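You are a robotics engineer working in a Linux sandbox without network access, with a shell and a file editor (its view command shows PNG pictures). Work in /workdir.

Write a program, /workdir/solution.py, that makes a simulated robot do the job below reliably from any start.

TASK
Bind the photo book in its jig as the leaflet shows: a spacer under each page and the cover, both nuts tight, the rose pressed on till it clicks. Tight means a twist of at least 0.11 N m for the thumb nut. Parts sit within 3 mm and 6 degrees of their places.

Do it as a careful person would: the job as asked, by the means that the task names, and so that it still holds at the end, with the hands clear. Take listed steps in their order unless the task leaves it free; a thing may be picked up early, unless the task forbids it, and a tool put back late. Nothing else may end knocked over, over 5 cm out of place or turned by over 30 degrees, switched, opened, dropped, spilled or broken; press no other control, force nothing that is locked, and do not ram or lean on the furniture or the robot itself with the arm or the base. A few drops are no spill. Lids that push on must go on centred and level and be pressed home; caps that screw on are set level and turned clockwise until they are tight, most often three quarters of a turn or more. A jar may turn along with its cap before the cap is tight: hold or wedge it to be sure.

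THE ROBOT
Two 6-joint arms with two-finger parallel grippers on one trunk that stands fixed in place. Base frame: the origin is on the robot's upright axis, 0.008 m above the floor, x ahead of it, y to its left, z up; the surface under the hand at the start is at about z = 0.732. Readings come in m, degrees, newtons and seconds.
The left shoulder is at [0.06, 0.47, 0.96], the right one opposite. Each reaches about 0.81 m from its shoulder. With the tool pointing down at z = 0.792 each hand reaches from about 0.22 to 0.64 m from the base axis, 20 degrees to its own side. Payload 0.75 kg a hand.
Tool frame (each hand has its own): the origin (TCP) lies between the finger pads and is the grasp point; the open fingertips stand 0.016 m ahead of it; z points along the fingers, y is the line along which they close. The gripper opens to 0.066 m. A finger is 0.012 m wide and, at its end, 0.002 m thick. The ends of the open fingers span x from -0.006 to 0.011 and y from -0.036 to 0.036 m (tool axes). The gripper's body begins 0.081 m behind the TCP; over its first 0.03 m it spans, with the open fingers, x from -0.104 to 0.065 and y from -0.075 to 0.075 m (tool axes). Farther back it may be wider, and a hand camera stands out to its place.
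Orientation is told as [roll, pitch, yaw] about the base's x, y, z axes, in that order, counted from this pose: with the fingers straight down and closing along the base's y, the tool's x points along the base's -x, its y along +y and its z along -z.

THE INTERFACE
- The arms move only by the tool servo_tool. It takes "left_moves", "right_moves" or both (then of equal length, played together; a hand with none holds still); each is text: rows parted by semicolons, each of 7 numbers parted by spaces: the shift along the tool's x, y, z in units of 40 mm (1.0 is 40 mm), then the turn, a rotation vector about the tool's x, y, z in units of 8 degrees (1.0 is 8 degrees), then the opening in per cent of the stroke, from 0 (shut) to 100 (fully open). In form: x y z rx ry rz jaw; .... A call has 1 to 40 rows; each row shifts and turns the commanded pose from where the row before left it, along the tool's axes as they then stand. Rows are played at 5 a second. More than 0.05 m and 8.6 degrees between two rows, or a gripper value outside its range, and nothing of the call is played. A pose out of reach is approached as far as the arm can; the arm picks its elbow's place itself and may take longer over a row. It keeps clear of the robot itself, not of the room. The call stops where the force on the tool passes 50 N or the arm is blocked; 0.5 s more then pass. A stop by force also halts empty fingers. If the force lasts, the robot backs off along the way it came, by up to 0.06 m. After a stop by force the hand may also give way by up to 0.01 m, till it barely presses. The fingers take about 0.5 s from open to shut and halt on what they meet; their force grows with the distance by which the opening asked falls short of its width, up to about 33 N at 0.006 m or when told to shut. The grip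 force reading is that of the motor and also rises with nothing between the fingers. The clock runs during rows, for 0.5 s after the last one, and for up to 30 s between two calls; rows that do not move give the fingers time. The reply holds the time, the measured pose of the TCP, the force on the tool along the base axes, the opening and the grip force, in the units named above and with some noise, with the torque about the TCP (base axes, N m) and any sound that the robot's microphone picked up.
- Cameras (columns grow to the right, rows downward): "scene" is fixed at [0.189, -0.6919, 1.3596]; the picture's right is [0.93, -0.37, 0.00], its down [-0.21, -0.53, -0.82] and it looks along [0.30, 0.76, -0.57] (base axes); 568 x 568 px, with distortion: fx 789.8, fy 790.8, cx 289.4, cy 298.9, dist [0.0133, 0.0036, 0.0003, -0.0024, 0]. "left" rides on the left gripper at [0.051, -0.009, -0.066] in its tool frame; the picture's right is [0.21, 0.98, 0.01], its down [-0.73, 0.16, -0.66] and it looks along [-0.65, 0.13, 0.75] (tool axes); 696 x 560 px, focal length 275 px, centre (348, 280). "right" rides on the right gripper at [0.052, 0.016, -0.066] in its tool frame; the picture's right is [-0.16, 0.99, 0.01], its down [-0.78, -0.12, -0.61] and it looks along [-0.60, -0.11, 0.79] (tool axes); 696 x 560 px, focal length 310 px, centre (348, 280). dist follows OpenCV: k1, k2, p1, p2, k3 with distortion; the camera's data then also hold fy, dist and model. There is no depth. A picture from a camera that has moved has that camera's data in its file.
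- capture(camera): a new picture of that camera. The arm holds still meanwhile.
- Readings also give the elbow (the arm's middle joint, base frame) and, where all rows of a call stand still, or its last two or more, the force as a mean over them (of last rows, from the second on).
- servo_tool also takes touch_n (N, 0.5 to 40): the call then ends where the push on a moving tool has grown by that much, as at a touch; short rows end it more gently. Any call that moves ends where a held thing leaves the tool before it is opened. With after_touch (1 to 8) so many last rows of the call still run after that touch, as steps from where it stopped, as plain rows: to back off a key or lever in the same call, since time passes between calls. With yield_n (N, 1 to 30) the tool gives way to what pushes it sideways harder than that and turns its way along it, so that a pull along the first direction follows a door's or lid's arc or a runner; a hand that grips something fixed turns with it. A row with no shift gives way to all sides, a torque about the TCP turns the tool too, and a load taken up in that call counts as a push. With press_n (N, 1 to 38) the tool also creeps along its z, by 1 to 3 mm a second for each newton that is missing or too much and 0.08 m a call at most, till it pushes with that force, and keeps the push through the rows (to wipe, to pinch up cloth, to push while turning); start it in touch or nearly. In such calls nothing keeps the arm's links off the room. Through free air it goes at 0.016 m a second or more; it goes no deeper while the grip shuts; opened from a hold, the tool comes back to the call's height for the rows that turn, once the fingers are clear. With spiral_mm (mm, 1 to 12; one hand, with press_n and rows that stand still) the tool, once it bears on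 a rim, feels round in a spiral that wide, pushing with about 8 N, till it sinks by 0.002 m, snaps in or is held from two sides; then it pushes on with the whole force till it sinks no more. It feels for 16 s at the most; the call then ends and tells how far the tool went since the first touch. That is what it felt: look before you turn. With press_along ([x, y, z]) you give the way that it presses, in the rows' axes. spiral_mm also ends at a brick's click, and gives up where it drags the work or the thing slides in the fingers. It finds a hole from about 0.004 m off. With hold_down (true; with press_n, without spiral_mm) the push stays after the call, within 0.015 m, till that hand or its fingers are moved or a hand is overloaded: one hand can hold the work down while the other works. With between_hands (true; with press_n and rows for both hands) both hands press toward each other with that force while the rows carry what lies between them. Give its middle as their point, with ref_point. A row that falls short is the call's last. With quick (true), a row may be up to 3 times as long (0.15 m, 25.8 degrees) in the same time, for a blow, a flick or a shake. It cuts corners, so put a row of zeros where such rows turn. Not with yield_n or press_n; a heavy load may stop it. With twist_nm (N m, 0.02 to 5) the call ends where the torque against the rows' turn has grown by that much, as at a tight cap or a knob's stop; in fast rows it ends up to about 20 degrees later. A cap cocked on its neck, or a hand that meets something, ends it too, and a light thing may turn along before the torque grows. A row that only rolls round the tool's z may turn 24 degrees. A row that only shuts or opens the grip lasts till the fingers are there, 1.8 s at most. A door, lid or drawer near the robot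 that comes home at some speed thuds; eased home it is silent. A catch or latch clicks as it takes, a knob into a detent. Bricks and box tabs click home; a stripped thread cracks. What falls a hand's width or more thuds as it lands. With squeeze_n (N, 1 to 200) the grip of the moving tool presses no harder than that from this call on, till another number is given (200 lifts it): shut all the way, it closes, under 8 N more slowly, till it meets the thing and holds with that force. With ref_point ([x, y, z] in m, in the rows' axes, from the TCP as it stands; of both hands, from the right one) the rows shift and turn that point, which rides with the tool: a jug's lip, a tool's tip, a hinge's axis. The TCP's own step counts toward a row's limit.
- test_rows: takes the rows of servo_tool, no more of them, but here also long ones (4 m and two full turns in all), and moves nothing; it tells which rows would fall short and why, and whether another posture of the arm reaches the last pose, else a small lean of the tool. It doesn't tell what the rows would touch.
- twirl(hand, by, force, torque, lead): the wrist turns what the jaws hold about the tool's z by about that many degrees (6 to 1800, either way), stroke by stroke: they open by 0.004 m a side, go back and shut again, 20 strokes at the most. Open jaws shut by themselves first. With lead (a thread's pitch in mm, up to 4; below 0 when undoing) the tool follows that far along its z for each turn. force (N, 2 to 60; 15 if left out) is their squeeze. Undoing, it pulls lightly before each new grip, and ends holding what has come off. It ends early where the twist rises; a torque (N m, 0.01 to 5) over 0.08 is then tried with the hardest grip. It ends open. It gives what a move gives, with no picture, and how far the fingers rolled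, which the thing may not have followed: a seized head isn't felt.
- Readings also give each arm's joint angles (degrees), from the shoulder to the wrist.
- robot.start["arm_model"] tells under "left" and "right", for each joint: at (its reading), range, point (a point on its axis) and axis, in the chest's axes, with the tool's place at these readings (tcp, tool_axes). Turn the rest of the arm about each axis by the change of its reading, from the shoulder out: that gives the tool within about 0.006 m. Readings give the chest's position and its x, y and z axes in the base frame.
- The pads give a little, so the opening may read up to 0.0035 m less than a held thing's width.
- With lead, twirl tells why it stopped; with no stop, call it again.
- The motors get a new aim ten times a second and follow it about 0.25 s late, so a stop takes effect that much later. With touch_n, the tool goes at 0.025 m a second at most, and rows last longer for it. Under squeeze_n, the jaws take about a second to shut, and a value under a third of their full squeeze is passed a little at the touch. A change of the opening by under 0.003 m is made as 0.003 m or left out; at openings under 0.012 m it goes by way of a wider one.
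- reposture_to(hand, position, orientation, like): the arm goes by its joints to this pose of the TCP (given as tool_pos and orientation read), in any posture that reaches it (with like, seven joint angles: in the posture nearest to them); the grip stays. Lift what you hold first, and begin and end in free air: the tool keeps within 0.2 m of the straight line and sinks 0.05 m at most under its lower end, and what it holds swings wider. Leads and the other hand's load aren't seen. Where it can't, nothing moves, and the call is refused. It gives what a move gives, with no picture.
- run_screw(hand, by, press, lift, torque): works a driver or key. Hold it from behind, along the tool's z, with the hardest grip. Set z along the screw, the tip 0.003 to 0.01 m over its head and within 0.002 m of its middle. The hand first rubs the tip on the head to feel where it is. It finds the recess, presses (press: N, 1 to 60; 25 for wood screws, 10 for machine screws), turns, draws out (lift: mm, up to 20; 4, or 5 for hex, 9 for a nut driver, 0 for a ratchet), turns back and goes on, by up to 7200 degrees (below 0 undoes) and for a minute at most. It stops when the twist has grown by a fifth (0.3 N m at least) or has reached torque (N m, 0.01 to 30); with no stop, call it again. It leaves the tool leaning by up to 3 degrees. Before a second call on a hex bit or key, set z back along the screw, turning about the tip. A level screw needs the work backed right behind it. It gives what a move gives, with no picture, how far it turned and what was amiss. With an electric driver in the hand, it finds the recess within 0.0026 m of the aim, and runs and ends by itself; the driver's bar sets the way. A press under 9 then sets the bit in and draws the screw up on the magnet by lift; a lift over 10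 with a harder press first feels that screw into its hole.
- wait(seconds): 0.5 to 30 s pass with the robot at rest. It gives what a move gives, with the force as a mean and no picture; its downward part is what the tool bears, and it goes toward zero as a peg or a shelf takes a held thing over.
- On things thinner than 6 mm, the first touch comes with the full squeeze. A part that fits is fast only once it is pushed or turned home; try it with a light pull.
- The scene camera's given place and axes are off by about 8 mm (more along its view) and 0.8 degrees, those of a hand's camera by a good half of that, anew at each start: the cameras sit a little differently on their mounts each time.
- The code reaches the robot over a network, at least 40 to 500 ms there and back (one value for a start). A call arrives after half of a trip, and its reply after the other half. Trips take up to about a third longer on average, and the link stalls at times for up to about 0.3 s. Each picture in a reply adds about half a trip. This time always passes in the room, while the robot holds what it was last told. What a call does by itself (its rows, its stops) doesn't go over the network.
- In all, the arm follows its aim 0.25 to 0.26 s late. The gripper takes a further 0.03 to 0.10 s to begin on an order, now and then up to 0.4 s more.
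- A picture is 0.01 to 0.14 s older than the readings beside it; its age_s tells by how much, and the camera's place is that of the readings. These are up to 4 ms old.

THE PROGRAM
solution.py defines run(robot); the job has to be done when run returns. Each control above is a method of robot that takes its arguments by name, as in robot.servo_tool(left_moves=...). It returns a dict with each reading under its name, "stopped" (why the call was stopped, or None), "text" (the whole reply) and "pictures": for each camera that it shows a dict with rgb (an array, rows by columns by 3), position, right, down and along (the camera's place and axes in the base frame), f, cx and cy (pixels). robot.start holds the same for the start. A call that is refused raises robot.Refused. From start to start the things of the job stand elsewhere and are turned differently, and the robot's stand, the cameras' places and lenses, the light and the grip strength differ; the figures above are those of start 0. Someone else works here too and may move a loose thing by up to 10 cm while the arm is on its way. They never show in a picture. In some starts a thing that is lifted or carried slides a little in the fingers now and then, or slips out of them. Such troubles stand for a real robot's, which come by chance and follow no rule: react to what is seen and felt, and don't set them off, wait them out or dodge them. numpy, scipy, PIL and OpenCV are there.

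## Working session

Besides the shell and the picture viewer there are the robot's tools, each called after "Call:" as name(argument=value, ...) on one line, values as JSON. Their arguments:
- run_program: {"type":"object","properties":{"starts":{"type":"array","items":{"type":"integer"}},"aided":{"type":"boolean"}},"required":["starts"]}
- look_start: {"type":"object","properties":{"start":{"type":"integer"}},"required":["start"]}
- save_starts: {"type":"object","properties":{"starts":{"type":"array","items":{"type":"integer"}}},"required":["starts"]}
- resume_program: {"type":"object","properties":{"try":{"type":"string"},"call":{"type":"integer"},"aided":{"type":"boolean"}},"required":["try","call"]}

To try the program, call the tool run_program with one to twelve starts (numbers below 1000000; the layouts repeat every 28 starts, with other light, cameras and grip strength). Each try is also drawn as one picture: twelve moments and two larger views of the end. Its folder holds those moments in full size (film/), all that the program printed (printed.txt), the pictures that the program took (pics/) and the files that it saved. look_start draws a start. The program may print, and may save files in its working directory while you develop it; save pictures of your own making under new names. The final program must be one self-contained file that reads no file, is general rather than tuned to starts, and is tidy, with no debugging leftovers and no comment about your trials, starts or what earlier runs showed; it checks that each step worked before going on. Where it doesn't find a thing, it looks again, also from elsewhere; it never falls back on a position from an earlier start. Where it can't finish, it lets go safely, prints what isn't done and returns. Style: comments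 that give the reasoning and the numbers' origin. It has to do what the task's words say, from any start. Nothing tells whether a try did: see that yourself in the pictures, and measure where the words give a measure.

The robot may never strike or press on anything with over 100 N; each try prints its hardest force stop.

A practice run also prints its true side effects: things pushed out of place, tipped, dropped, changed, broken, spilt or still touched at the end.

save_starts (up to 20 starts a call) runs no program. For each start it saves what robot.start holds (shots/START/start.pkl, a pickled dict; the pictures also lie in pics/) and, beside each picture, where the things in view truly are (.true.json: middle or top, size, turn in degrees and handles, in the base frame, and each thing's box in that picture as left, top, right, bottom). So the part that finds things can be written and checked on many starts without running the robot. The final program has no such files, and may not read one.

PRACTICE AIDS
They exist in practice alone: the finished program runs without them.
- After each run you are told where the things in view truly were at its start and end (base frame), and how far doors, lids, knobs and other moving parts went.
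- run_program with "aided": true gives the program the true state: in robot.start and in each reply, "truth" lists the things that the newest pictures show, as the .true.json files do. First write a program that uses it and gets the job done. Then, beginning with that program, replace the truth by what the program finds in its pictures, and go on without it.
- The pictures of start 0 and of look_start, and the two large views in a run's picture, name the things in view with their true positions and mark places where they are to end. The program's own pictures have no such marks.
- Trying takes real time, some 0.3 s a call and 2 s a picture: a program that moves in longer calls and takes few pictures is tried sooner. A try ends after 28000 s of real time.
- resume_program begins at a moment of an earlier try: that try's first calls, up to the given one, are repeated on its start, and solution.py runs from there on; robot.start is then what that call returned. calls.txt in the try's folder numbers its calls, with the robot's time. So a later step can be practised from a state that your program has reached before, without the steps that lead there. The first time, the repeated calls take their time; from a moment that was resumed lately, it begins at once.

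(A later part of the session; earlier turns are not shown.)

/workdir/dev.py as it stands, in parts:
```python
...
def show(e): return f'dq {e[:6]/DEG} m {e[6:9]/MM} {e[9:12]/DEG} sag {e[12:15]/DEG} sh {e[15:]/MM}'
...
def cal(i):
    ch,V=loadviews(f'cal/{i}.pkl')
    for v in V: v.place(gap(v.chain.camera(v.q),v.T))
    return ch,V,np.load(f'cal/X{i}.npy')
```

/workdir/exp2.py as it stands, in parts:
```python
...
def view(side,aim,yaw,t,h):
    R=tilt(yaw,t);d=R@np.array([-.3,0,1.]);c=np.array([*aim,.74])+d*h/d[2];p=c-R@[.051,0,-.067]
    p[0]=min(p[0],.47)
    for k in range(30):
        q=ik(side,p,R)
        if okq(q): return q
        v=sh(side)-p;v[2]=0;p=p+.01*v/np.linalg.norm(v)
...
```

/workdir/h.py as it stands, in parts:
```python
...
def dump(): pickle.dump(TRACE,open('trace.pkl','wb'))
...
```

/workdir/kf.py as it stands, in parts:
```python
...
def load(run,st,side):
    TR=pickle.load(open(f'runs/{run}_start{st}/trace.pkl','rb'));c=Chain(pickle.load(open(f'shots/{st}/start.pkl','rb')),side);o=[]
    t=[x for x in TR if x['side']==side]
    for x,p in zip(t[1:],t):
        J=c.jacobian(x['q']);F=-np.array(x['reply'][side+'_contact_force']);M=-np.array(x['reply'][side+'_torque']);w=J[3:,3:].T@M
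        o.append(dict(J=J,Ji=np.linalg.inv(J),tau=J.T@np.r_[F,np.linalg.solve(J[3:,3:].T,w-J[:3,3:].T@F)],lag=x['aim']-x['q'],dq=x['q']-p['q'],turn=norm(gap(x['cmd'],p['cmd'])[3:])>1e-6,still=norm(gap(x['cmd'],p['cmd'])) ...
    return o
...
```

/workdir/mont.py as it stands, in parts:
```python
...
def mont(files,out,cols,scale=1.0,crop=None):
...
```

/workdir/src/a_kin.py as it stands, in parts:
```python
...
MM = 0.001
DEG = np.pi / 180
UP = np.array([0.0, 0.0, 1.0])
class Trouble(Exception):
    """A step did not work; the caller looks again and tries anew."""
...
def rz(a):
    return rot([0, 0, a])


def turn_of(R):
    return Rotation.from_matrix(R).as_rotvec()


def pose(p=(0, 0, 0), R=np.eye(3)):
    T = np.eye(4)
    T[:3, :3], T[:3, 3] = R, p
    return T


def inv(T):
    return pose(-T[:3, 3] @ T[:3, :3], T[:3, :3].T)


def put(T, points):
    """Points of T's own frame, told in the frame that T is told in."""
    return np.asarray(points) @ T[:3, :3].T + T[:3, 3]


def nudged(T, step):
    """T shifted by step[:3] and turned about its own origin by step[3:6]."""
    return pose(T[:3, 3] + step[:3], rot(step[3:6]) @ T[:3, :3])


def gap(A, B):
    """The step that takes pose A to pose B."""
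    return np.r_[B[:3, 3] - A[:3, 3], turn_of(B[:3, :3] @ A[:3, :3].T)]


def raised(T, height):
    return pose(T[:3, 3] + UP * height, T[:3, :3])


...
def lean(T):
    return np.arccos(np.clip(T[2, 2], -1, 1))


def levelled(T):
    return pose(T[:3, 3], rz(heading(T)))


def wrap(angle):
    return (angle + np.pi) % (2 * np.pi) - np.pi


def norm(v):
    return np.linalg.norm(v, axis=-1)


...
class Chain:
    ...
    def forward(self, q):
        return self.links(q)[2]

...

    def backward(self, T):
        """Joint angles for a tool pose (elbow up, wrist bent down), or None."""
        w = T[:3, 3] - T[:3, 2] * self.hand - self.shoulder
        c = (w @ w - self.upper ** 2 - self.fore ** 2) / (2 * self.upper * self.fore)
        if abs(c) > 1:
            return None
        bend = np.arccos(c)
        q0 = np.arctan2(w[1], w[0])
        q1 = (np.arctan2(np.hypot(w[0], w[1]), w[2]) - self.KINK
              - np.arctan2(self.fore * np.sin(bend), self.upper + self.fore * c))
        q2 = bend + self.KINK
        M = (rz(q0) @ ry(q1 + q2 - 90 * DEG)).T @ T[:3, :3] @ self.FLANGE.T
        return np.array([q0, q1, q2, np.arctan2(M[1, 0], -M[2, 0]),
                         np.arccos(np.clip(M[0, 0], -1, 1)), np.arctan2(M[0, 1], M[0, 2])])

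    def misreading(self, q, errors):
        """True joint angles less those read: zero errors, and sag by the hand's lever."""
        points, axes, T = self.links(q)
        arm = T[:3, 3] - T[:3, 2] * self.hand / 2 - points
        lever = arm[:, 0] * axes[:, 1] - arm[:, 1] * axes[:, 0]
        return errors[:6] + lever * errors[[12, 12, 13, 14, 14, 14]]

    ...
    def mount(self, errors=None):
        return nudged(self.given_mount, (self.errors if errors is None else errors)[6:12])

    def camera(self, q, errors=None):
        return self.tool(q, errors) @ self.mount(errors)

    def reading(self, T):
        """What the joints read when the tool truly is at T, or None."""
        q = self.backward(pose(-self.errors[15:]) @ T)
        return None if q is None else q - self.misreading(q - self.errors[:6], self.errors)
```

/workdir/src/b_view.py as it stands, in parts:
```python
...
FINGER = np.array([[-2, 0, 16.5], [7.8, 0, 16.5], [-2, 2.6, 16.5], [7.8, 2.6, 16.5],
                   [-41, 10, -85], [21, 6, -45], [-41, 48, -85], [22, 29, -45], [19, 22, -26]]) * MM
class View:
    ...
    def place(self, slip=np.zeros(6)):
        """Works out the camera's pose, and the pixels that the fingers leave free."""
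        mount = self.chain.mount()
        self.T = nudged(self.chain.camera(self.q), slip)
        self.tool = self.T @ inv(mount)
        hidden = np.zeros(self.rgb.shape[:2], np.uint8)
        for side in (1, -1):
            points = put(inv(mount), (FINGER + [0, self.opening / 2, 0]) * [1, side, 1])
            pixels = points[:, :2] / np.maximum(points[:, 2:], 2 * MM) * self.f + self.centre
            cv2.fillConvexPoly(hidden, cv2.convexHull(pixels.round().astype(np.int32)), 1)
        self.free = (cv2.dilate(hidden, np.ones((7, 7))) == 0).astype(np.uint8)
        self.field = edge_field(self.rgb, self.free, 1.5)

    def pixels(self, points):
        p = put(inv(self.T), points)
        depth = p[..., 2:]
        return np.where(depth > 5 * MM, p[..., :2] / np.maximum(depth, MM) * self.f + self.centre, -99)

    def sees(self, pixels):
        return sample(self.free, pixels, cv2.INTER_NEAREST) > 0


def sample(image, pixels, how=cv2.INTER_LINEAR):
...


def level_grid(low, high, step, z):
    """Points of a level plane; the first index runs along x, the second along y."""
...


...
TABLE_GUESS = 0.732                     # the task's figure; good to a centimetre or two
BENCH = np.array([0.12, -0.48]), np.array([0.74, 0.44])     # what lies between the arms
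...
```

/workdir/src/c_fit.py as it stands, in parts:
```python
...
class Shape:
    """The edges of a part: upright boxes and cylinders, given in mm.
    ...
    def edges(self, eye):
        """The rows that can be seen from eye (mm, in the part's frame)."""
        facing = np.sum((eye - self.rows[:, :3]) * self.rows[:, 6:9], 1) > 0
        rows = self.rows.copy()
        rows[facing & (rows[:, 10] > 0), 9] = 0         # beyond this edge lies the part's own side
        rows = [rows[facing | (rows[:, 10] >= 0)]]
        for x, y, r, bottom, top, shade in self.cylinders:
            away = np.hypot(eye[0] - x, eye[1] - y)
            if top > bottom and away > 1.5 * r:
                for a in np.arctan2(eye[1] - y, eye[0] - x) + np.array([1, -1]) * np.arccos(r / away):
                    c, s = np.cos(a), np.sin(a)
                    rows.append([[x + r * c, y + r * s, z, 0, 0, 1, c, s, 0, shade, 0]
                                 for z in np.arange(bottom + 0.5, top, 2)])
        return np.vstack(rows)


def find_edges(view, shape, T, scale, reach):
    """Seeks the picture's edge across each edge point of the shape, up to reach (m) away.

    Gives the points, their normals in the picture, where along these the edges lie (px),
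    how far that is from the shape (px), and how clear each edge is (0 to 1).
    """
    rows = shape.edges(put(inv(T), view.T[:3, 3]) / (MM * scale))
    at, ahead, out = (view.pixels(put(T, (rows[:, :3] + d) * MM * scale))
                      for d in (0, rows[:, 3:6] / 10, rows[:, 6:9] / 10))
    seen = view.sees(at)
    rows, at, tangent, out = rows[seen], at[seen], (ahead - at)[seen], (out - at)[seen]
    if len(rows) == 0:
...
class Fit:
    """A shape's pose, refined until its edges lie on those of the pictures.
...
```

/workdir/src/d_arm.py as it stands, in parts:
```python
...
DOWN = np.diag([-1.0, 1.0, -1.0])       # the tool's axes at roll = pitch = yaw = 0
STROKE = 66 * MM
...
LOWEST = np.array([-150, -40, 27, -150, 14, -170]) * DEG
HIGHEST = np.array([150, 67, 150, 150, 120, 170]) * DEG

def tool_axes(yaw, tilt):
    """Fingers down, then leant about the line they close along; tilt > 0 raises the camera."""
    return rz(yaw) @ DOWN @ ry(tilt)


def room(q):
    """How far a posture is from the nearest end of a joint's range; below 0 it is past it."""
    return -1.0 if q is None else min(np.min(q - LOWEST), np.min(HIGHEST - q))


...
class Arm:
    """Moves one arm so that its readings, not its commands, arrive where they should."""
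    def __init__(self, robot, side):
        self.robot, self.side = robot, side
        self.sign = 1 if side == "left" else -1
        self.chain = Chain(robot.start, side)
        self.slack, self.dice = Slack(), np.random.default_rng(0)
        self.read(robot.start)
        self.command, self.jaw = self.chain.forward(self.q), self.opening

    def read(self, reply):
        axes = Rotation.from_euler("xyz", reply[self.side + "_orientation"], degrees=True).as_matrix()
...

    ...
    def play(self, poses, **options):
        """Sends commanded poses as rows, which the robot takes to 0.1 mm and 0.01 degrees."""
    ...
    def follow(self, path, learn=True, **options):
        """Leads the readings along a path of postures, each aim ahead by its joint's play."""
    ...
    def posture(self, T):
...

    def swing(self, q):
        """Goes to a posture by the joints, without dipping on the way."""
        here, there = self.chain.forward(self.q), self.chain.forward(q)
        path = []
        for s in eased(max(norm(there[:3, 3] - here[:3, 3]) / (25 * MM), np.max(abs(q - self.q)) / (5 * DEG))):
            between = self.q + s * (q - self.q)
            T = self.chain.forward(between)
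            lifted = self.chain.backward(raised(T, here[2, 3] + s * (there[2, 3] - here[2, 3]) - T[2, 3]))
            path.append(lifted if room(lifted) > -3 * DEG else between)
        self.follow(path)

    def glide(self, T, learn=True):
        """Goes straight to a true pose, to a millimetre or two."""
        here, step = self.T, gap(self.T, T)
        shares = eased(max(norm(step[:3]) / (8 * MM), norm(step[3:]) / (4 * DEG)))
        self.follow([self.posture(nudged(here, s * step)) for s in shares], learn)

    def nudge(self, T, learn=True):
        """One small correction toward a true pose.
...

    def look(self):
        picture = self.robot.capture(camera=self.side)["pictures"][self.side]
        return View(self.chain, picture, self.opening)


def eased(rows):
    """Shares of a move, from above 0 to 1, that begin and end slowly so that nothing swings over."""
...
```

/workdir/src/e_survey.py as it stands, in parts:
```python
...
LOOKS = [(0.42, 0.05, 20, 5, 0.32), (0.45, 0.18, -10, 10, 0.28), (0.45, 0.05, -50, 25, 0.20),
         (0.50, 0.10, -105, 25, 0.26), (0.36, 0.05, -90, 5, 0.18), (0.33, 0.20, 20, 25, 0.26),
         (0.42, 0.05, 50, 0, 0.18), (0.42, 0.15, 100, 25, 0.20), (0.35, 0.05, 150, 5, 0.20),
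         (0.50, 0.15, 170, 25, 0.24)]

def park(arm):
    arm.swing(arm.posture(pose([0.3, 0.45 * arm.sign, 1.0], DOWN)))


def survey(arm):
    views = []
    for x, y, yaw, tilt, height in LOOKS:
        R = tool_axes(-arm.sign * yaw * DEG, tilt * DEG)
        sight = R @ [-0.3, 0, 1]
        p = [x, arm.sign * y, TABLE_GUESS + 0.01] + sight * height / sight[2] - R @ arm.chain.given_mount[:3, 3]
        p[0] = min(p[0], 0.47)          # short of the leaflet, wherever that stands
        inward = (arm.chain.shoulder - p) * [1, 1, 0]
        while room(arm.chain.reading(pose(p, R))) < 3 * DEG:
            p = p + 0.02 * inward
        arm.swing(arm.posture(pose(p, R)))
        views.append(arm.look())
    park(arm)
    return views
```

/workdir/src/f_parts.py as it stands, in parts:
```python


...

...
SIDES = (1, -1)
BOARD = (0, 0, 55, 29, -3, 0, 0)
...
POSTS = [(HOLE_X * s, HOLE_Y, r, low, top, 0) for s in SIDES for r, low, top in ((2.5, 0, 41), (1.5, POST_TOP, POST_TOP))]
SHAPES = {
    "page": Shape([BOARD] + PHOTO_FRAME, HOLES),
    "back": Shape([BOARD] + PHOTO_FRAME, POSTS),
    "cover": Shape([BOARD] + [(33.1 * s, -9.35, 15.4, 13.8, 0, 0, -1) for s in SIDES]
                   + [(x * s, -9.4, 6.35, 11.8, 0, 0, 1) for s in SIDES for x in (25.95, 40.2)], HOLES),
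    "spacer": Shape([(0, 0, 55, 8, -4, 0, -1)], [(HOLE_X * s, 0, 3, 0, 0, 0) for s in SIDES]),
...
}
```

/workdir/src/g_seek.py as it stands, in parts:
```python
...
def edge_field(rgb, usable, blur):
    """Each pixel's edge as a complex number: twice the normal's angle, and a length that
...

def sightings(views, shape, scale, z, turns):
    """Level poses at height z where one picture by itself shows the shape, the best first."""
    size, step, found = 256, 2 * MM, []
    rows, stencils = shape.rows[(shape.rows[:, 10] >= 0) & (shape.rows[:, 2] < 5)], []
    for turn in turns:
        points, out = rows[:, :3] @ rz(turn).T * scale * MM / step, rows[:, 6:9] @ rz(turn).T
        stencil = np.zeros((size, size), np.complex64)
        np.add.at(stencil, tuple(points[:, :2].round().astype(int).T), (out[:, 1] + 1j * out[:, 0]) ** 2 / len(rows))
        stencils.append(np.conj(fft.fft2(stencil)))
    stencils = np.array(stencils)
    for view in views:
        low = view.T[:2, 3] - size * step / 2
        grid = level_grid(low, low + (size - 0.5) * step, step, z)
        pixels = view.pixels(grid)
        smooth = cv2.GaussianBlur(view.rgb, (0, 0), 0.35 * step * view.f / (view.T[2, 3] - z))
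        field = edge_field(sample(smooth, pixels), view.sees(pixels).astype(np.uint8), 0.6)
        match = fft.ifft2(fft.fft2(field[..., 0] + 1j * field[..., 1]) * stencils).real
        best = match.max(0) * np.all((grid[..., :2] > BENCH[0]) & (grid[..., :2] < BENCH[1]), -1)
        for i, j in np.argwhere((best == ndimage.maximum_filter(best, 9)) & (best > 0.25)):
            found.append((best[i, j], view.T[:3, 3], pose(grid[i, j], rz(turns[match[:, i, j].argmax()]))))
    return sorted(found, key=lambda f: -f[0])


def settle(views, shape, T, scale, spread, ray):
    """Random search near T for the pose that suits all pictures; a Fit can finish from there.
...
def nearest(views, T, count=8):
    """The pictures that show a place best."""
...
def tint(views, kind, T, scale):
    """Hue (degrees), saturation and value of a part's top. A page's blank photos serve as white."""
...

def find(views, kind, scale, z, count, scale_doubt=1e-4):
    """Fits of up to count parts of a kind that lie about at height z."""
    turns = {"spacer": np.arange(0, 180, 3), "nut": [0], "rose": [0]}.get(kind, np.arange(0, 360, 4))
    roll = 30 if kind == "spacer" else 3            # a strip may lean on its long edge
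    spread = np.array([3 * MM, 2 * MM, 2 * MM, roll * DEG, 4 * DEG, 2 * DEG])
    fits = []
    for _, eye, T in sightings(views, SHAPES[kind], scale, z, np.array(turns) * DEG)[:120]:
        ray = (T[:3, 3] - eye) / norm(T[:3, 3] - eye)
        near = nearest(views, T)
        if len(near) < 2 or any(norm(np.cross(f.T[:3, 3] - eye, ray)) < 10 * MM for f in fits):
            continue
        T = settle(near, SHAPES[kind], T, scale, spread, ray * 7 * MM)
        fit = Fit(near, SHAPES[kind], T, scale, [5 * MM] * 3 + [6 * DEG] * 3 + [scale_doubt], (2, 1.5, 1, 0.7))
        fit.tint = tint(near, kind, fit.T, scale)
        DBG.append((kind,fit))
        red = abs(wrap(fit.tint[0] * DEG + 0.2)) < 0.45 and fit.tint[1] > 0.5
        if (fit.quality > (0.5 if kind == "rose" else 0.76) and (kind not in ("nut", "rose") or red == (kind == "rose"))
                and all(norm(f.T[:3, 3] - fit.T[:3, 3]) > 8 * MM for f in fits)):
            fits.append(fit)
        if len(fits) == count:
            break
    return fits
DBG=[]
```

View /workdir/v/a.png

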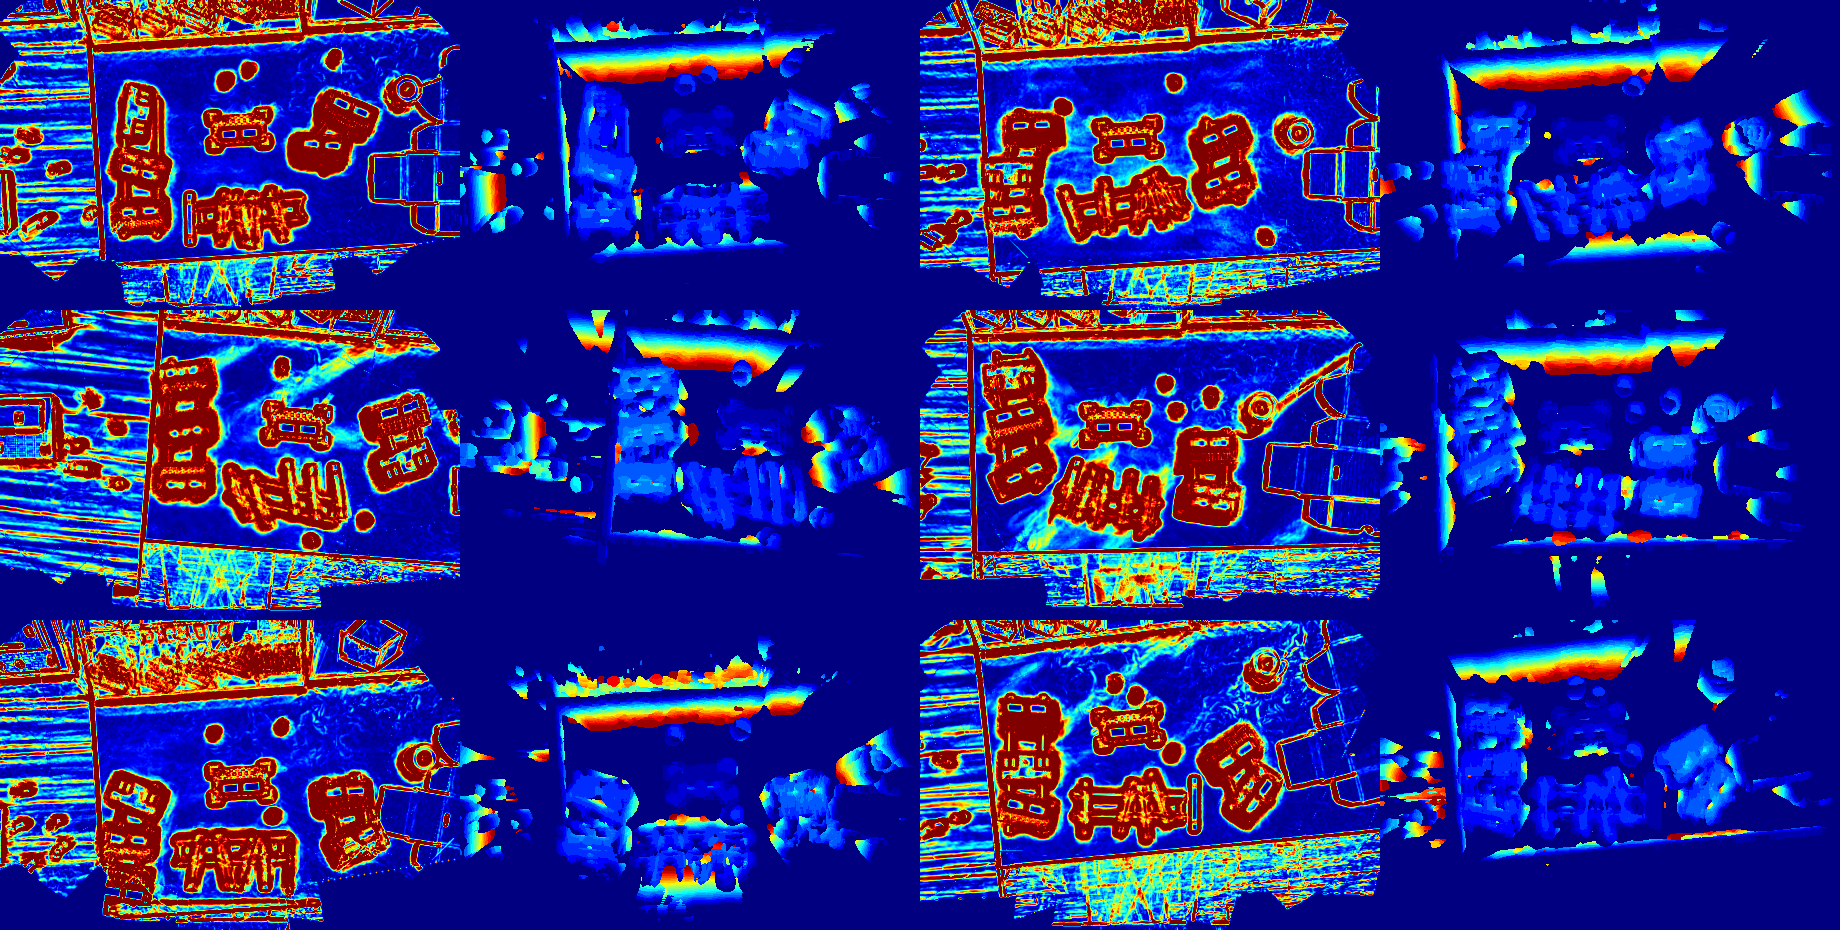

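```bash
cd /workdir && python - <<'E'
import re
s=open('src/a_kin.py').read()
old=s[s.index('    def backward(self, T):'):s.index('    def misreading')]
new='''    def backward(self, T):
        """Joint angles (elbow up, wrist bent down) for a tool pose, or for an array of them.

        A pose beyond reach gives a stretched elbow, which is outside the ranges in use.
        """
        w = T[..., :3, 3] - T[..., :3, 2] * self.hand - self.shoulder
        c = np.clip((norm(w) ** 2 - self.upper ** 2 - self.fore ** 2) / (2 * self.upper * self.fore), -1, 1)
        bend = np.arccos(c)
        q0 = np.arctan2(w[..., 1], w[..., 0])
        q1 = (np.arctan2(norm(w[..., :2]), w[..., 2]) - self.KINK
              - np.arctan2(self.fore * np.sin(bend), self.upper + self.fore * c))
        q2 = bend + self.KINK
        fore = Rotation.from_euler("ZY", np.stack([q0, q1 + q2 - 90 * DEG], -1).reshape(-1, 2))
        M = fore.inv().as_matrix().reshape(w.shape + (3,)) @ T[..., :3, :3] @ self.FLANGE.T
        return np.stack([q0, q1, q2, np.arctan2(M[..., 1, 0], -M[..., 2, 0]),
                         np.arccos(np.clip(M[..., 0, 0], -1, 1)), np.arctan2(M[..., 0, 1], M[..., 0, 2])], -1)

'''
s=s.replace(old,new)
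old=s[s.index('    def reading(self, T):'):]
new='''    def reading(self, T, like=None):
        """What the joints read when the tool truly is at T. Many poses share the sag of posture like."""
        q = self.backward(pose(-self.errors[15:]) @ T)
        return q - self.misreading(q - self.errors[:6] if like is None else like, self.errors)


'''
s=s.replace(old,new)
s=s.replace('''def raised(T, height):
    return pose(T[:3, 3] + UP * height, T[:3, :3])''','''def raised(T, height):
    return pose(UP * height) @ T''')
open('src/a_kin.py','w').write(s)

s=open('src/b_view.py').read()
old=s[s.index('        mount = self.chain.mount()\n'):s.index('    def pixels(self')]
new='''        self.T = nudged(self.chain.camera(self.q), slip)
        self.tool = self.T @ inv(self.chain.mount())
        self.free = np.ones(self.rgb.shape[:2], np.uint8)
        for side in (1, -1):
            self.hide(put(self.tool, (FINGER + [0, self.opening / 2, 0]) * [1, side, 1]))
        self.field = edge_field(self.rgb, self.free, 1.5)

    def hide(self, corners):
        """Leaves out the pixels that a convex body covers."""
        points = put(inv(self.T), corners)
        pixels = points[:, :2] / np.maximum(points[:, 2:], 2 * MM) * self.f + self.centre
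        hull = cv2.convexHull(pixels.round().astype(np.int32))
        cv2.fillConvexPoly(self.free, hull, 0)
        cv2.polylines(self.free, [hull], True, 0, 5)

'''
s=s.replace(old,new)
open('src/b_view.py','w').write(s)

s=open('src/c_fit.py').read()
s=s.replace('''        return np.vstack(rows)

''','''        return np.vstack(rows)

    def distance(self, points):
        """How far points (mm) are from the part; for one in it or under it, below 0."""
        solids = ([(x, y, a, b, 0, top) for x, y, a, b, _, top, _ in self.boxes]
                  + [(x, y, 0, 0, r, top) for x, y, r, _, top, _ in self.cylinders])
        found = []
        for x, y, a, b, r, top in solids:
            d = abs(points[..., :2] - [x, y]) - [a, b]
            beside, above = norm(np.maximum(d, 0)) + np.minimum(d.max(-1), 0) - r, points[..., 2] - top
            found.append(np.where(above > 0, np.hypot(np.maximum(beside, 0), above), beside))
        return np.min(found, 0)

''')
open('src/c_fit.py','w').write(s)

s=open('src/d_arm.py').read()
s=s.replace("    return -1.0 if q is None else min(np.min(q - LOWEST), np.min(HIGHEST - q))","    return np.minimum(q - LOWEST, HIGHEST - q).min(-1)")
s=s.replace('''

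def tool_axes''','''
# The gripper's outermost points in the tool's frame: motor housing, rail and camera.
BODY = np.array([[x, y * s, z] for s in (1, -1) for x, y, z in (
    (-98, 21, -95), (-108, 21, -120), (-65, 21, -90), (-35, 75, -75), (20, 75, -75), (70, 28, -66))]) * MM


def tool_axes''',1)
old=s[s.index('    def swing(self, q):'):s.index('    def glide(')]
new='''    def travel(self, T):
        """Goes a long way to a true pose, turning about the vertical so that a held part stays level."""
        here, q = self.T, self.posture(T)
        R = T[:3, :3] @ here[:3, :3].T
        unwound = (q - self.q) @ [1, 0, 0, -0.5, 0, -1]     # the way round that the wrist's range allows
        yaw = unwound + wrap(np.arctan2(R[1, 0] - R[0, 1], R[0, 0] + R[1, 1]) - unwound)
        step = np.r_[T[:3, 3] - here[:3, 3], turn_of(rz(-yaw) @ R)]
        home = ([0.25, 0.35 * self.sign, 0] - (here[:3, 3] + T[:3, 3]) / 2) * [1, 1, 0]
        # The way bows toward the arm's own corner until it is in reach and clear of the leaflet.
        for bow in np.arange(0, 1.05, 0.1):
            rows = max((norm(step[:3]) + 2 * bow * norm(home)) / (25 * MM), np.max(abs(q - self.q)) / (5 * DEG))
            poses = [nudged(nudged(here, s * step), np.r_[bow * np.sin(np.pi * s) * home, UP * s * yaw]) for s in eased(rows)]
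            path = np.array([self.chain.reading(P) for P in poses])
            margins = [(room(path) / DEG, 0), (np.array([self.from_leaflet(P) for P in poses]) / (4 * MM), 6)]
            if all(m.min() > min(m[0], m[-1], enough) - 0.5 for m, enough in margins):
                break
        self.follow(path)

    def from_leaflet(self, T):
        return (np.c_[BODY, np.ones(len(BODY))] @ (self.leaflet @ T)[..., None]).min((-1, -2))

'''
s=s.replace(old,new)
s=s.replace('''        self.command, self.jaw = self.chain.forward(self.q), self.opening
''','''        self.command, self.jaw = self.chain.forward(self.q), self.opening
        self.leaflet = np.array([-1, 0, 0, 1.0])        # its plane, once that has been seen
''')
s=s.replace('''    def look(self):''','''    def home_in(self, T, within, points=((0, 0, 0),), tries=12):
        """Nudges until these points of the tool's frame are that near their places, seen from above."""
        for count in range(tries + 1):
            miss = put(self.T, points) - put(T, points)
            if norm(miss[:, :2]).max() < within and abs(miss[:, 2]).max() < within + 0.8 * MM:
                log('      home',count,gap(T,self.T)/U) #DBG
                return True
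            if count % 4 == 0 and norm(gap(self.T, T)[3:]) > 0.9 * DEG:
                self.glide(T)
            elif count < tries:
                self.nudge(T)
        log('      nohome',gap(T,self.T)/U) #DBG
        return False

    def set_jaw(self, width, **options):
        self.jaw = min(width, STROKE)
        self.play([self.command], **options)

    def look(self):''')
open('src/d_arm.py','w').write(s)

s=open('src/e_survey.py').read()
s=s[:s.index('def park')]+'''def park(arm):
    rest = pose([0.3, 0.45 * arm.sign, 1.0], DOWN)
    if norm(gap(arm.T, rest)[:3]) > 0.05:
        arm.travel(rest)


def look_at(arm, x, y, yaw, tilt, height, farthest=0.47):
    """A picture of a spot from above. The hand stays short of x = farthest, where the leaflet may stand."""
    R = tool_axes(-arm.sign * yaw * DEG, tilt * DEG)
    sight = R @ [-0.3, 0, 1]
    p = [x, y, TABLE_GUESS + 0.01] + sight * height / sight[2] - R @ arm.chain.given_mount[:3, 3]
    p[0] = np.clip(p[0], 0.2, farthest)
    inward = ([0.25, 0.35 * arm.sign, 0] - p) * [1, 1, 0]
    poses = [pose(p + share * inward, R) for share in np.arange(0, 1, 0.03)]
    arm.travel(max(poses, key=lambda T: min(room(arm.chain.reading(T)), 3 * DEG)))
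    return arm.look()


def survey(arms):
    views = []
    for arm, other in (arms, arms[::-1]):
        park(other)
        views += [look_at(arm, x, y * arm.sign, *rest) for x, y, *rest in LOOKS]
    return views


'''
open('src/e_survey.py','w').write(s)

s=open('src/f_parts.py').read().strip()+'''
JIG = Shape([(55 * s, 28 * t, 14, 14, -3, 2.8, 0) for s in SIDES for t in SIDES])
WIDTH = {"page": 58, "cover": 58, "spacer": 16, "nut": 18.7, "rose": 17.7}
THICKNESS = {"page": 3, "cover": 3, "spacer": 4, "nut": 12, "rose": 16}
ROUND = ("nut", "rose")
HUES = {"pink": 342, "blue": 211, "yellow": 41, "green": 133}       # of the pages' frames, in degrees


class Part:
    """A part and where it was last seen. A page goes by its colour, any other part by its kind."""

    def __init__(self, name, T):
        self.name, self.kind, self.T = name, kind_of(name), T


def kind_of(name):
    return "page" if name in HUES else name


'''
open('src/f_parts.py','w').write(s)

s=open('src/g_seek.py').read()
s=s[:s.index('def find(')]+'''def name_by_colour(kind, hue, saturation, value):
    """The name of a part with this shape and colour, or None if the kit has no such part."""
    if kind == "page":
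        return min(HUES, key=lambda name: abs(wrap((HUES[name] - hue) * DEG)))
    crimson = abs(wrap((hue + 10) * DEG)) < 25 * DEG and saturation > 0.55
    suits = {"cover": value > 0.4, "spacer": value < 0.55 and saturation < 0.45, "nut": not crimson, "rose": crimson}
    return kind if suits[kind] else None


def convinces(fit, kind):
    """Right fits reach 0.8 to 1 and wrong ones about 0.7; the rose's petals make a poor circle."""
    return fit.quality > (0.5 if kind == "rose" else 0.76)


def find(views, kind, scale, z, count, scale_doubt=1e-4):
    """Named fits of up to count parts of a kind that lie about at height z."""
    turns = [0] if kind in ROUND else np.arange(0, 180, 3) if kind == "spacer" else np.arange(0, 360, 4)
    roll = 30 if kind == "spacer" else 3            # a strip may lean on its long edge
    spread = np.array([3 * MM, 2 * MM, 2 * MM, roll * DEG, 4 * DEG, 2 * DEG])
    fits = []
    for _, eye, T in sightings(views, SHAPES[kind], scale, z, np.array(turns) * DEG)[:120]:
        ray = (T[:3, 3] - eye) / norm(T[:3, 3] - eye)
        near = nearest(views, T)
        if len(near) < 2 or any(norm(np.cross(f.T[:3, 3] - eye, ray)) < 8 * MM for f in fits):
            continue
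        T = settle(near, SHAPES[kind], T, scale, spread, ray * 7 * MM)
        fit = Fit(near, SHAPES[kind], T, scale, [5 * MM] * 3 + [6 * DEG] * 3 + [scale_doubt], (2, 1.5, 1, 0.7))
        fit.name = name_by_colour(kind, *tint(near, kind, fit.T, scale))
        if convinces(fit, kind) and fit.name and all(norm(f.T[:3, 3] - fit.T[:3, 3]) > 8 * MM for f in fits):
            fits.append(fit)
        if len(fits) == count:
            break
    return fits


def refit(views, kind, T, scale, spread):
    """Fits a part near T; spread (mm and degrees, in its own axes) is how far off it is likely to be."""
    spread = np.array(spread) * np.repeat([MM, DEG], 3)
    fit = Fit(views, SHAPES[kind], T, scale, [*spread, 1e-4], (2, 1.5, 1, 0.7))
    for wider in (1, 2.5):
        if fit.quality < 0.88:
            guess = settle(views, SHAPES[kind], T, scale, wider * spread, np.zeros(3))
            other = Fit(views, SHAPES[kind], guess, scale, [*spread, 1e-4], (2, 1.5, 1, 0.7))
            fit = other if other.quality > fit.quality + 0.04 else fit
    return fit


'''
open('src/g_seek.py','w').write(s)
E
cat > src/h_plan.py <<'E'
# ---------------------------------------------------------------------------- planning

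TIPS = np.array([[-1.7, 0, 16.2], [8.1, 0, 16.2]]) * MM     # the corners of a fingertip
TILTS = np.arange(-10, 41, 5)           # beyond these the camera sees too little, or the housing is too low
NEVER = 1000                            # the cost of what cannot be done


def grip_pose(along, turn, tilt, depth):
    """The tool in a part's frame, with its fingertips' lower corner at that depth below the top."""
    R = tool_axes(turn, tilt)
    corners = TIPS @ R.T
    share = 0.5 - 0.42 * np.clip(tilt / (20 * DEG), -1, 1)      # a leaning pad touches near one corner
    touch = corners[0] + share * (corners[1] - corners[0])
    return pose([along - touch[0], -touch[1], -depth - corners[:, 2].min()], R)


def round_grip(tilt, height):
    """The same for a round part: the pads' middle line crosses its axis halfway up."""
    R = tool_axes(0, tilt)
    z = 1.5 * MM - height - (TIPS @ R.T)[:, 2].min()
    middle = R @ [3 * MM, 0, 0]
    middle = middle + R[:, 2] * (6 * MM - height - z - middle[2]) / R[2, 2]
    return pose([-middle[0], 0, z], R)


def grips(kind, scale):
    """The ways to hold a part, as tool poses in its frame, and what each costs.

    The first index runs over the turns under which the part looks the same. Best is a grip
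    near the middle, tilted so that the camera is straight above the part.
    """
    thickness = THICKNESS[kind] * MM * scale
    if kind in ROUND:
        ways = [(round_grip(tilt * DEG, thickness), (tilt / 15) ** 2) for tilt in TILTS[2:]]
    else:
        ways = [(grip_pose(back * np.cos(turn) * MM * scale, turn, tilt * DEG, max(thickness, 3.2 * MM)),
                 ((tilt - 20) / 13) ** 2 + ((back - 6) / 32) ** 2)
                for turn in ([0] if kind == "spacer" else [0, np.pi])
                for back in (range(-50, 51, 10) if kind == "spacer" else range(-20, 41, 10)) for tilt in TILTS]
    twins = np.linspace(0, 2 * np.pi, 24 if kind in ROUND else 2 if kind == "spacer" else 1, endpoint=False)
    return np.array([[pose(R=rz(a)) @ G for G, _ in ways] for a in twins]), np.array([cost for _, cost in ways])


def finger_points(opening):
    """Points on both fingers, which widen from the tip up (slopes traced from pictures)."""
    return np.array([[x, side * (opening / MM / 2 + out * (2.6 + 0.44 * h)), 16.2 - h]
                     for h in (0, 2, 4, 7, 11, 16, 23, 31, 40, 50, 60) for x in np.linspace(-1.7 - 0.38 * h, 8.1 + 0.2 * h, 4)
                     for out in (0, 1) for side in SIDES]) * MM


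def reach_cost(arm, tools):
    """For an array of tool poses: each, and the pose at carrying height above it, has to be in reach."""
    like = arm.chain.backward(pose([0.45, 0.1 * arm.sign, TABLE_GUESS], DOWN))
    spare = np.minimum(*(room(arm.chain.reading(raised(tools, h), like)) for h in (0, 0.06))) / DEG
    cramped = np.maximum(20 - arm.from_leaflet(tools) / MM, 0) / 8
    return np.where(spare < 0, NEVER, np.maximum(6 - spare, 0) ** 2 / 6 + cramped ** 2)


class Bench:
    """What lies where, as far as it is known."""

    COUNTS = {"page": 4, "cover": 1, "spacer": 5, "nut": 2, "rose": 1}

    def __init__(self, views, marks):
        middle = marks[(abs(marks[:, 2] - TABLE_GUESS - 0.013) < 0.03) & (abs(marks[:, 1]) < 0.3)]
        boards = find(views, "page", 0.97, np.median(middle[:, 2]), 5, 0.03)
        # The back board looks like a page, but for the posts that stand on it.
        posts = [Fit(nearest(views, b.T), Shape([], POSTS), b.T, b.scale, [1e-4] * 7, (1,)).quality for b in boards]
        if max(posts, default=0) < 0.65:
            raise Trouble("the back board with its posts was not found")
        self.book = levelled(boards[np.argmax(posts)].T)
        self.scale = np.median([b.scale for b in boards])
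        self.mm = MM * self.scale
        self.table = self.book[2, 3] - 3 * self.mm
        self.bound, self.loose = [Part("back", self.book)], []
        for kind in self.COUNTS:
            self.update(views, kind)
        self.rests = [p.T for p in self.loose if WIDTH[p.kind] > 50 and lean(p.T) < 3 * DEG]
        self.map_mat(views)

    def at(self, x, y, z):
        """A pose in the book, from nominal mm."""
        return self.book @ pose(np.array([x, y, z]) * self.mm)

    def update(self, views, kind, height=12 * MM):
        """Notes the loose parts of a kind that the pictures show."""
        for fit in find(views, kind, self.scale, self.table + height, self.COUNTS[kind] + (kind == "page")):
            def same(part):
                return WIDTH.get(part.kind, 58) == WIDTH[kind] and norm(part.T[:3, 3] - fit.T[:3, 3]) < 6 * MM
            if not any(same(p) for p in self.bound):
                unique = self.COUNTS.get(fit.name, 1) == 1
                self.loose = [p for p in self.loose if not same(p) and not (unique and p.name == fit.name)]
                self.loose.append(Part(fit.name, self.stood(kind, fit.T)))

    def stood(self, kind, T):
        """A small round part shows its lean and height poorly; one that is nearly upright on the mat is so."""
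        top = self.table + THICKNESS[kind] * self.mm
        if kind not in ROUND:
            return T
        return pose([T[0, 3], T[1, 3], top if abs(T[2, 3] - top) < 4 * MM else T[2, 3]])

    def map_mat(self, views):
        """How far each spot of the mat is from anything. The mat is the plain area round the jig."""
        self.grid = level_grid(*BENCH, 2 * MM, self.table)
        edges, seen = zip(*(level_edges(view, self.grid) for view in views))
        seen = np.sum(seen, 0)
        plain = (np.sum(np.abs(edges) > 0.45, 0) < 0.45 * seen) & (seen > 2)
        areas, _ = ndimage.label(ndimage.binary_opening(plain, iterations=3))
        round_jig = areas[(norm(self.grid - self.book[:3, 3]) < 0.14) & (areas > 0)]
        self.spare = ndimage.distance_transform_edt(np.isin(areas, round_jig)) * 2 * MM

    def spots(self, part):
        """Poses in which a part can be put down: on bare mat, or a board on a rest that is free."""
        half = np.array([WIDTH[part.kind] if part.kind in ROUND else 110, WIDTH[part.kind]]) * self.mm / 2
        outline = np.array([[x * half[0], y * half[1], 0] for x in np.linspace(-1, 1, 13) for y in np.linspace(-1, 1, 7)])
        places = self.grid[::5, ::5][self.spare[::5, ::5] > half[1]] + UP * THICKNESS[part.kind] * self.mm
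        free = self.spare > 4 * MM
        others = [p for p in self.loose if p is not part]
        for other in others:
            free &= SHAPES[other.kind].distance(put(inv(other.T), self.grid) / self.mm) > 10
        found = []
        for turn in [0] if part.kind in ROUND else np.arange(0, 180 if part.kind == "spacer" else 360, 15) * DEG:
            cells = ((places[:, None] + outline @ rz(turn).T - self.grid[0, 0]) / (2 * MM))[..., :2]
            fits = ndimage.map_coordinates(free, np.moveaxis(cells, -1, 0), order=0).all(1)
            found += [pose(p, rz(turn)) for p in places[fits]]
        found = [found[i] for i in np.random.default_rng(0).permutation(len(found))[:1200]]
        for T in self.rests if WIDTH[part.kind] > 50 else []:
            if all(SHAPES[p.kind].distance(put(inv(p.T) @ T, outline) / self.mm).min() > 5 for p in others):
                found += [levelled(T), levelled(T) @ pose(R=rz(np.pi))]
        return np.reshape(found, (-1, 4, 4))

    def clearance(self, part, tools, at_book=False):
        """For an array of tool poses: the room (mm) between other things and fingers shut on the part."""
        fingers = finger_points(WIDTH[part.kind] * self.mm)
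        body = (BODY[:, None] + BODY).reshape(-1, 3) / 2
        points = np.r_[fingers, body] @ tools[..., :3, :3].swapaxes(-1, -2) + tools[..., None, :3, 3]
        things = [(SHAPES[p.kind], p.T, 0) for p in self.loose if p is not part] + [(JIG, self.book, 0)]
        if not at_book:
            things += [(Shape([BOARD], POSTS), self.book, 5), (SHAPES["page"], self.at(0, 0, self.height), 0)]
        least = np.full(points.shape[:-1], 30.0)
        for shape, T, margin in things:
            near = norm(points - T[:3, 3]) < 0.1
            least[near] = np.minimum(least[near], shape.distance(put(inv(T), points[near]) / self.mm) * self.scale - margin)
        # The body's points are far apart, and the things of other jobs stand up to 35 mm high.
        clutter = np.where(norm(points[..., :2] - self.book[:2, 3]) > 0.28, 35, 15)
        headroom = np.minimum(least - 10, (points[..., 2] - self.table) / MM - clutter)
        return np.minimum(least.min(-1), headroom[..., len(fingers):].min(-1))

    @property
    def height(self):
        """Of the stack on the back board, in nominal mm."""
        return sum(THICKNESS[p.kind] for p in self.bound[1:] if p.kind not in ROUND)


class Move:
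    """The cheapest next move toward a goal: an arm, a grip, and where the part is to go.

    Often no single grip is in reach both at the part and at the book, as for a page that lies
    the wrong way round at the far side. Then the part is put down on the way, once or twice,
    and stop is True. Costs are tables over arms and grips.
    """

    STOP = 6            # what putting a part down is worth, against awkward grips

    def __init__(self, bench, arms, part, goal, dice, goal_cost=reach_cost):
        G, own = grips(part.kind, bench.scale)

        def costs(T, cost=reach_cost, at_book=False):
            spare = bench.clearance(part, T @ G, at_book)
            tight = np.where(spare < (0 if at_book else 2.5), NEVER, np.maximum(7 - spare, 0) ** 2 / 3)
            return np.array([cost(arm, T @ G) + tight for arm in arms])

        taking, leaving = costs(part.T), costs(goal, goal_cost, True)
        first = taking.min(1) + own + dice.random((len(arms), len(own))) * part.mishaps     # vary a grip that failed
        total, self.to, self.stop = first + leaving.min(1), goal, False
        spots = bench.spots(part) if self.STOP < total.min() - first.min() else []
        if len(spots):
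            there = np.array([reach_cost(arm, spots[:, None, None] @ G).min(1) for arm in arms]).swapaxes(0, 1)
            onward = self.STOP + (there + own + leaving.min(1)).min((1, 2))
            onward = np.minimum(onward, self.STOP + (there + own + (there + onward[:, None, None]).min(0)).min((1, 2)))
            for k in np.argsort((first + there).min((1, 2)) + onward)[:12]:
                exact = costs(spots[k])
                again = self.STOP + (exact.min(1) + own + self.last(leaving, there, onward)).min()
                if (first + exact.min(1)).min() + again < total.min():
                    total, self.to, self.stop, placing = first + exact.min(1) + again, spots[k], True, exact
        a, g = np.unravel_index(total.argmin(), total.shape)
        self.part, self.arm, self.cost = part, arms[a], total[a, g]
        self.grip = G[taking[a, :, g].argmin(), g]
        # Of the turns under which the part looks the same, the one that suits the arm there.
        self.twin = G[(placing if self.stop else leaving)[a, :, g].argmin(), g] @ inv(self.grip)
        self.spare = bench.clearance(part, part.T @ self.grip) * MM

    @staticmethod
    def last(leaving, there, onward):
        return np.minimum(leaving.min(1), (there + onward[:, None, None]).min(0))


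E
python - <<'E'
s=open('/workdir/src/g_seek.py').read()
s=s.replace('''        pixels = view.pixels(grid)
        smooth = cv2.GaussianBlur(view.rgb, (0, 0), 0.35 * step * view.f / (view.T[2, 3] - z))
        field = edge_field(sample(smooth, pixels), view.sees(pixels).astype(np.uint8), 0.6)
        match = fft.ifft2(fft.fft2(field[..., 0] + 1j * field[..., 1]) * stencils).real
''','''        match = fft.ifft2(fft.fft2(level_edges(view, grid)[0]) * stencils).real
''')
s=s.replace('''def sightings(''','''def level_edges(view, grid):
    """A picture's edges on a level grid of 2 mm, and which cells it shows."""
    pixels = view.pixels(grid)
    seen = view.sees(pixels) & (norm(view.T[:3, 3] - grid) < 2.2 * (view.T[2, 3] - grid[0, 0, 2]))
    smooth = cv2.GaussianBlur(view.rgb, (0, 0), 0.7 * MM * view.f / (view.T[2, 3] - grid[0, 0, 2]))
    field = edge_field(sample(smooth, pixels), seen.astype(np.uint8), 0.6)
    return field[..., 0] + 1j * field[..., 1], seen


def sightings(''')
open('/workdir/src/g_seek.py','w').write(s)
s=open('/workdir/src/f_parts.py').read()
s=s.replace("        self.name, self.kind, self.T = name, kind_of(name), T\n","        self.name, self.kind, self.T, self.mishaps = name, kind_of(name), T, 0\n")
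open('/workdir/src/f_parts.py','w').write(s)
E
cat >> dev.py <<'E'
U=np.array([MM]*3+[DEG]*3)
def log(*a): print(*a)
def fakearms(ch,B=None):
    A=[]
    for c,s in zip(ch,('right','left')):
        a=Arm.__new__(Arm);a.chain=c;a.side=s;a.sign=1 if s=='left' else -1;a.leaflet=np.array([-1,0,0,1.]);A.append(a)
    return A
def bench(i):
    B=Bench.__new__(Bench);B.__dict__.update(pickle.load(open(f'cal/bench{i}.pkl','rb')))
    B.loose=[Part(*p) for p in B.loose];B.bound=[Part(*p) for p in B.bound];return B
E
cat > t3.py <<'E'
from dev import *
for i in map(int,sys.argv[1:]):
    ch,V,X=cal(i);t=time.time();B=Bench(V,X);A=fakearms(ch);o=f'{i:2d} {len(B.loose)} %.0fs'%(time.time()-t)
    pickle.dump(dict(B.__dict__,loose=[(p.name,p.T) for p in B.loose],bound=[(p.name,p.T) for p in B.bound],errors=[c.errors for c in ch]),open(f'cal/bench{i}.pkl','wb'))
    im=cv2.applyColorMap(np.clip(B.spare/MM*4+(B.spare>0)*60,0,255).astype(np.uint8),cv2.COLORMAP_BONE);t=time.time()
    def box(T,k,c):
        h=WIDTH[k]/2;l=h if k in ROUND else 55;cv2.polylines(im,[((put(T,np.array([[l,h,0],[l,-h,0],[-l,-h,0],[-l,h,0]])*B.mm)-B.grid[0,0])/.002)[:,1::-1].round().astype(np.int32)],True,c)
    for p in B.loose: box(p.T,p.kind,(0,255,0))
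    for name in ['spacer','pink','spacer','blue','spacer','yellow','spacer','green','spacer','cover','nut','nut','rose']:
        k=kind_of(name);goal=B.at(36*(-1)**len(B.bound) if k=='nut' else 0,{'spacer':20,'nut':20,'rose':-8}.get(k,0),B.height+THICKNESS[k]);o+=' '+name[0]
        for n in range(4):
            ms=[Move(B,A,p,goal,np.random.default_rng(0)) for p in B.loose if p.name==name]
            if not ms: o+='?';break
            m=min(ms,key=lambda m:m.cost);o+='%s%.0f'%(m.arm.side[0].upper(),m.cost)
            if m.stop and m.cost<NEVER: m.part.T=m.to@m.twin;box(m.to,k,(0,0,255));o+='>'
            else: B.loose.remove(m.part);break
        B.bound.append(Part(name,goal))
    print(o,'%.0fs'%(time.time()-t),flush=True);im=np.ascontiguousarray(im[::-1,::-1]);cv2.putText(im,str(i),(5,25),0,.9,(0,0,255),2);cv2.imwrite(f'v/p{i}.png',im[:,40:420])
E
export OMP_NUM_THREADS=1; (python t3.py 0 1 2 3 4 5 6 7 8 >o1 2>&1 & python t3.py 9 10 11 12 13 14 15 16 17 >o2 2>&1; wait); cat o1 o2; python -c "
from mont import mont
mont([f'v/p{i}.png' for i in range(18)],'v/a.png',5)"
```

```text
 0 13 9s sR0 pR0 sR0 bL1 sR0 yL1 sR0 gR0 sR0 cL0 nR1 nR5 rR15 2s
 1 13 8s sL0 pR2 sL0 bR7>L1 sL0 yL0 sL1000 gL0 sL0 cL0 nL0 nR2 rR4 4s
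 2 13 7s sL0 pL0 sL0 bR1 sL0 yL0 sL0 gR1 sL0 cR1 nR7 nL1002 rL1 2s
 3 13 7s sL0 pL0 sL0 bR0 sL0 yR0 sR0 gL0 sR11>R0 cL0 nR3 nR0 rL0 8s
 4 13 8s sR0 pL0 sR0 bR0 sR0 yL0 sR0 gL0 sR0 cR0 nR0 nR0 rR0 2s
 5 13 8s sL0 pR0 sL0 bL0 sL0 yR0 sL0 gL0 sR0 cL0 nR4 nR1 rL0 2s
 6 12 15s sR2 pL0 sR1 bL0 sR1 yR0 sR1 gL0 s? cR0 nL1 nR6 rR1 2s
 7 13 7s sL0 pL0 sL0 bL0 sL0 yR6>L0 sL0 gL0 sL0 cL0 nL0 nL1000 rL1 3s
 8 13 8s sL28>L22 pL3 sR12>L6 bR3 sR8 yR7 sL15>L3 gL1 sL3 cL1 nL2 nR5 rR3 58s
 9 13 8s sR0 pR0 sR0 bR0 sR0 yL0 sR19>R0 gL0 sR0 cL0 nR1 nR7 rR1 20s
10 13 8s sR0 pR1000 sR0 bR0 sR0 yR0 sR1000 gR2 sR0 cL7>R1 nR0 nR12 rR0 3s
11 13 12s sR0 pR0 sR0 bR0 sR0 yL8>R0 sR0 gL6>R0 sR0 cR0 nR0 nR0 rR3 4s
12 13 9s sL0 pR13>R7 sL0 bL0 sL0 yL2 sL0 gL0 sL0 cL0 nR7>L0 nR5 rR4 9s
13 12 22s sR0 pL0 sR0 bL0 sR0 yR0 sR0 gR0 s? cL0 nR0 nL3 rR0 1s
14 13 8s sR0 pL0 sR0 bR0 sL0 yR0 sR0 gL0 sL0 cL0 nL0 nR4 rR2 2s
15 13 7s sR0 pR0 sR0 bL6>R0 sR0 yL6>R0 sR0 gR0 sR0 cR0 nR0 nR0 rR5 5s
16 13 7s sL1 pR27>R21 sL1 bL0 sL1 yR6 sL4 gL1 sR6>L0 cL0 nL1001 nR1003 rR3 18s
17 13 7s sL0 pL0 sL0 bL0 sL0 yL1 sL0 gL0 sL0 cR1 nL0 nR2 rR3 2s
```

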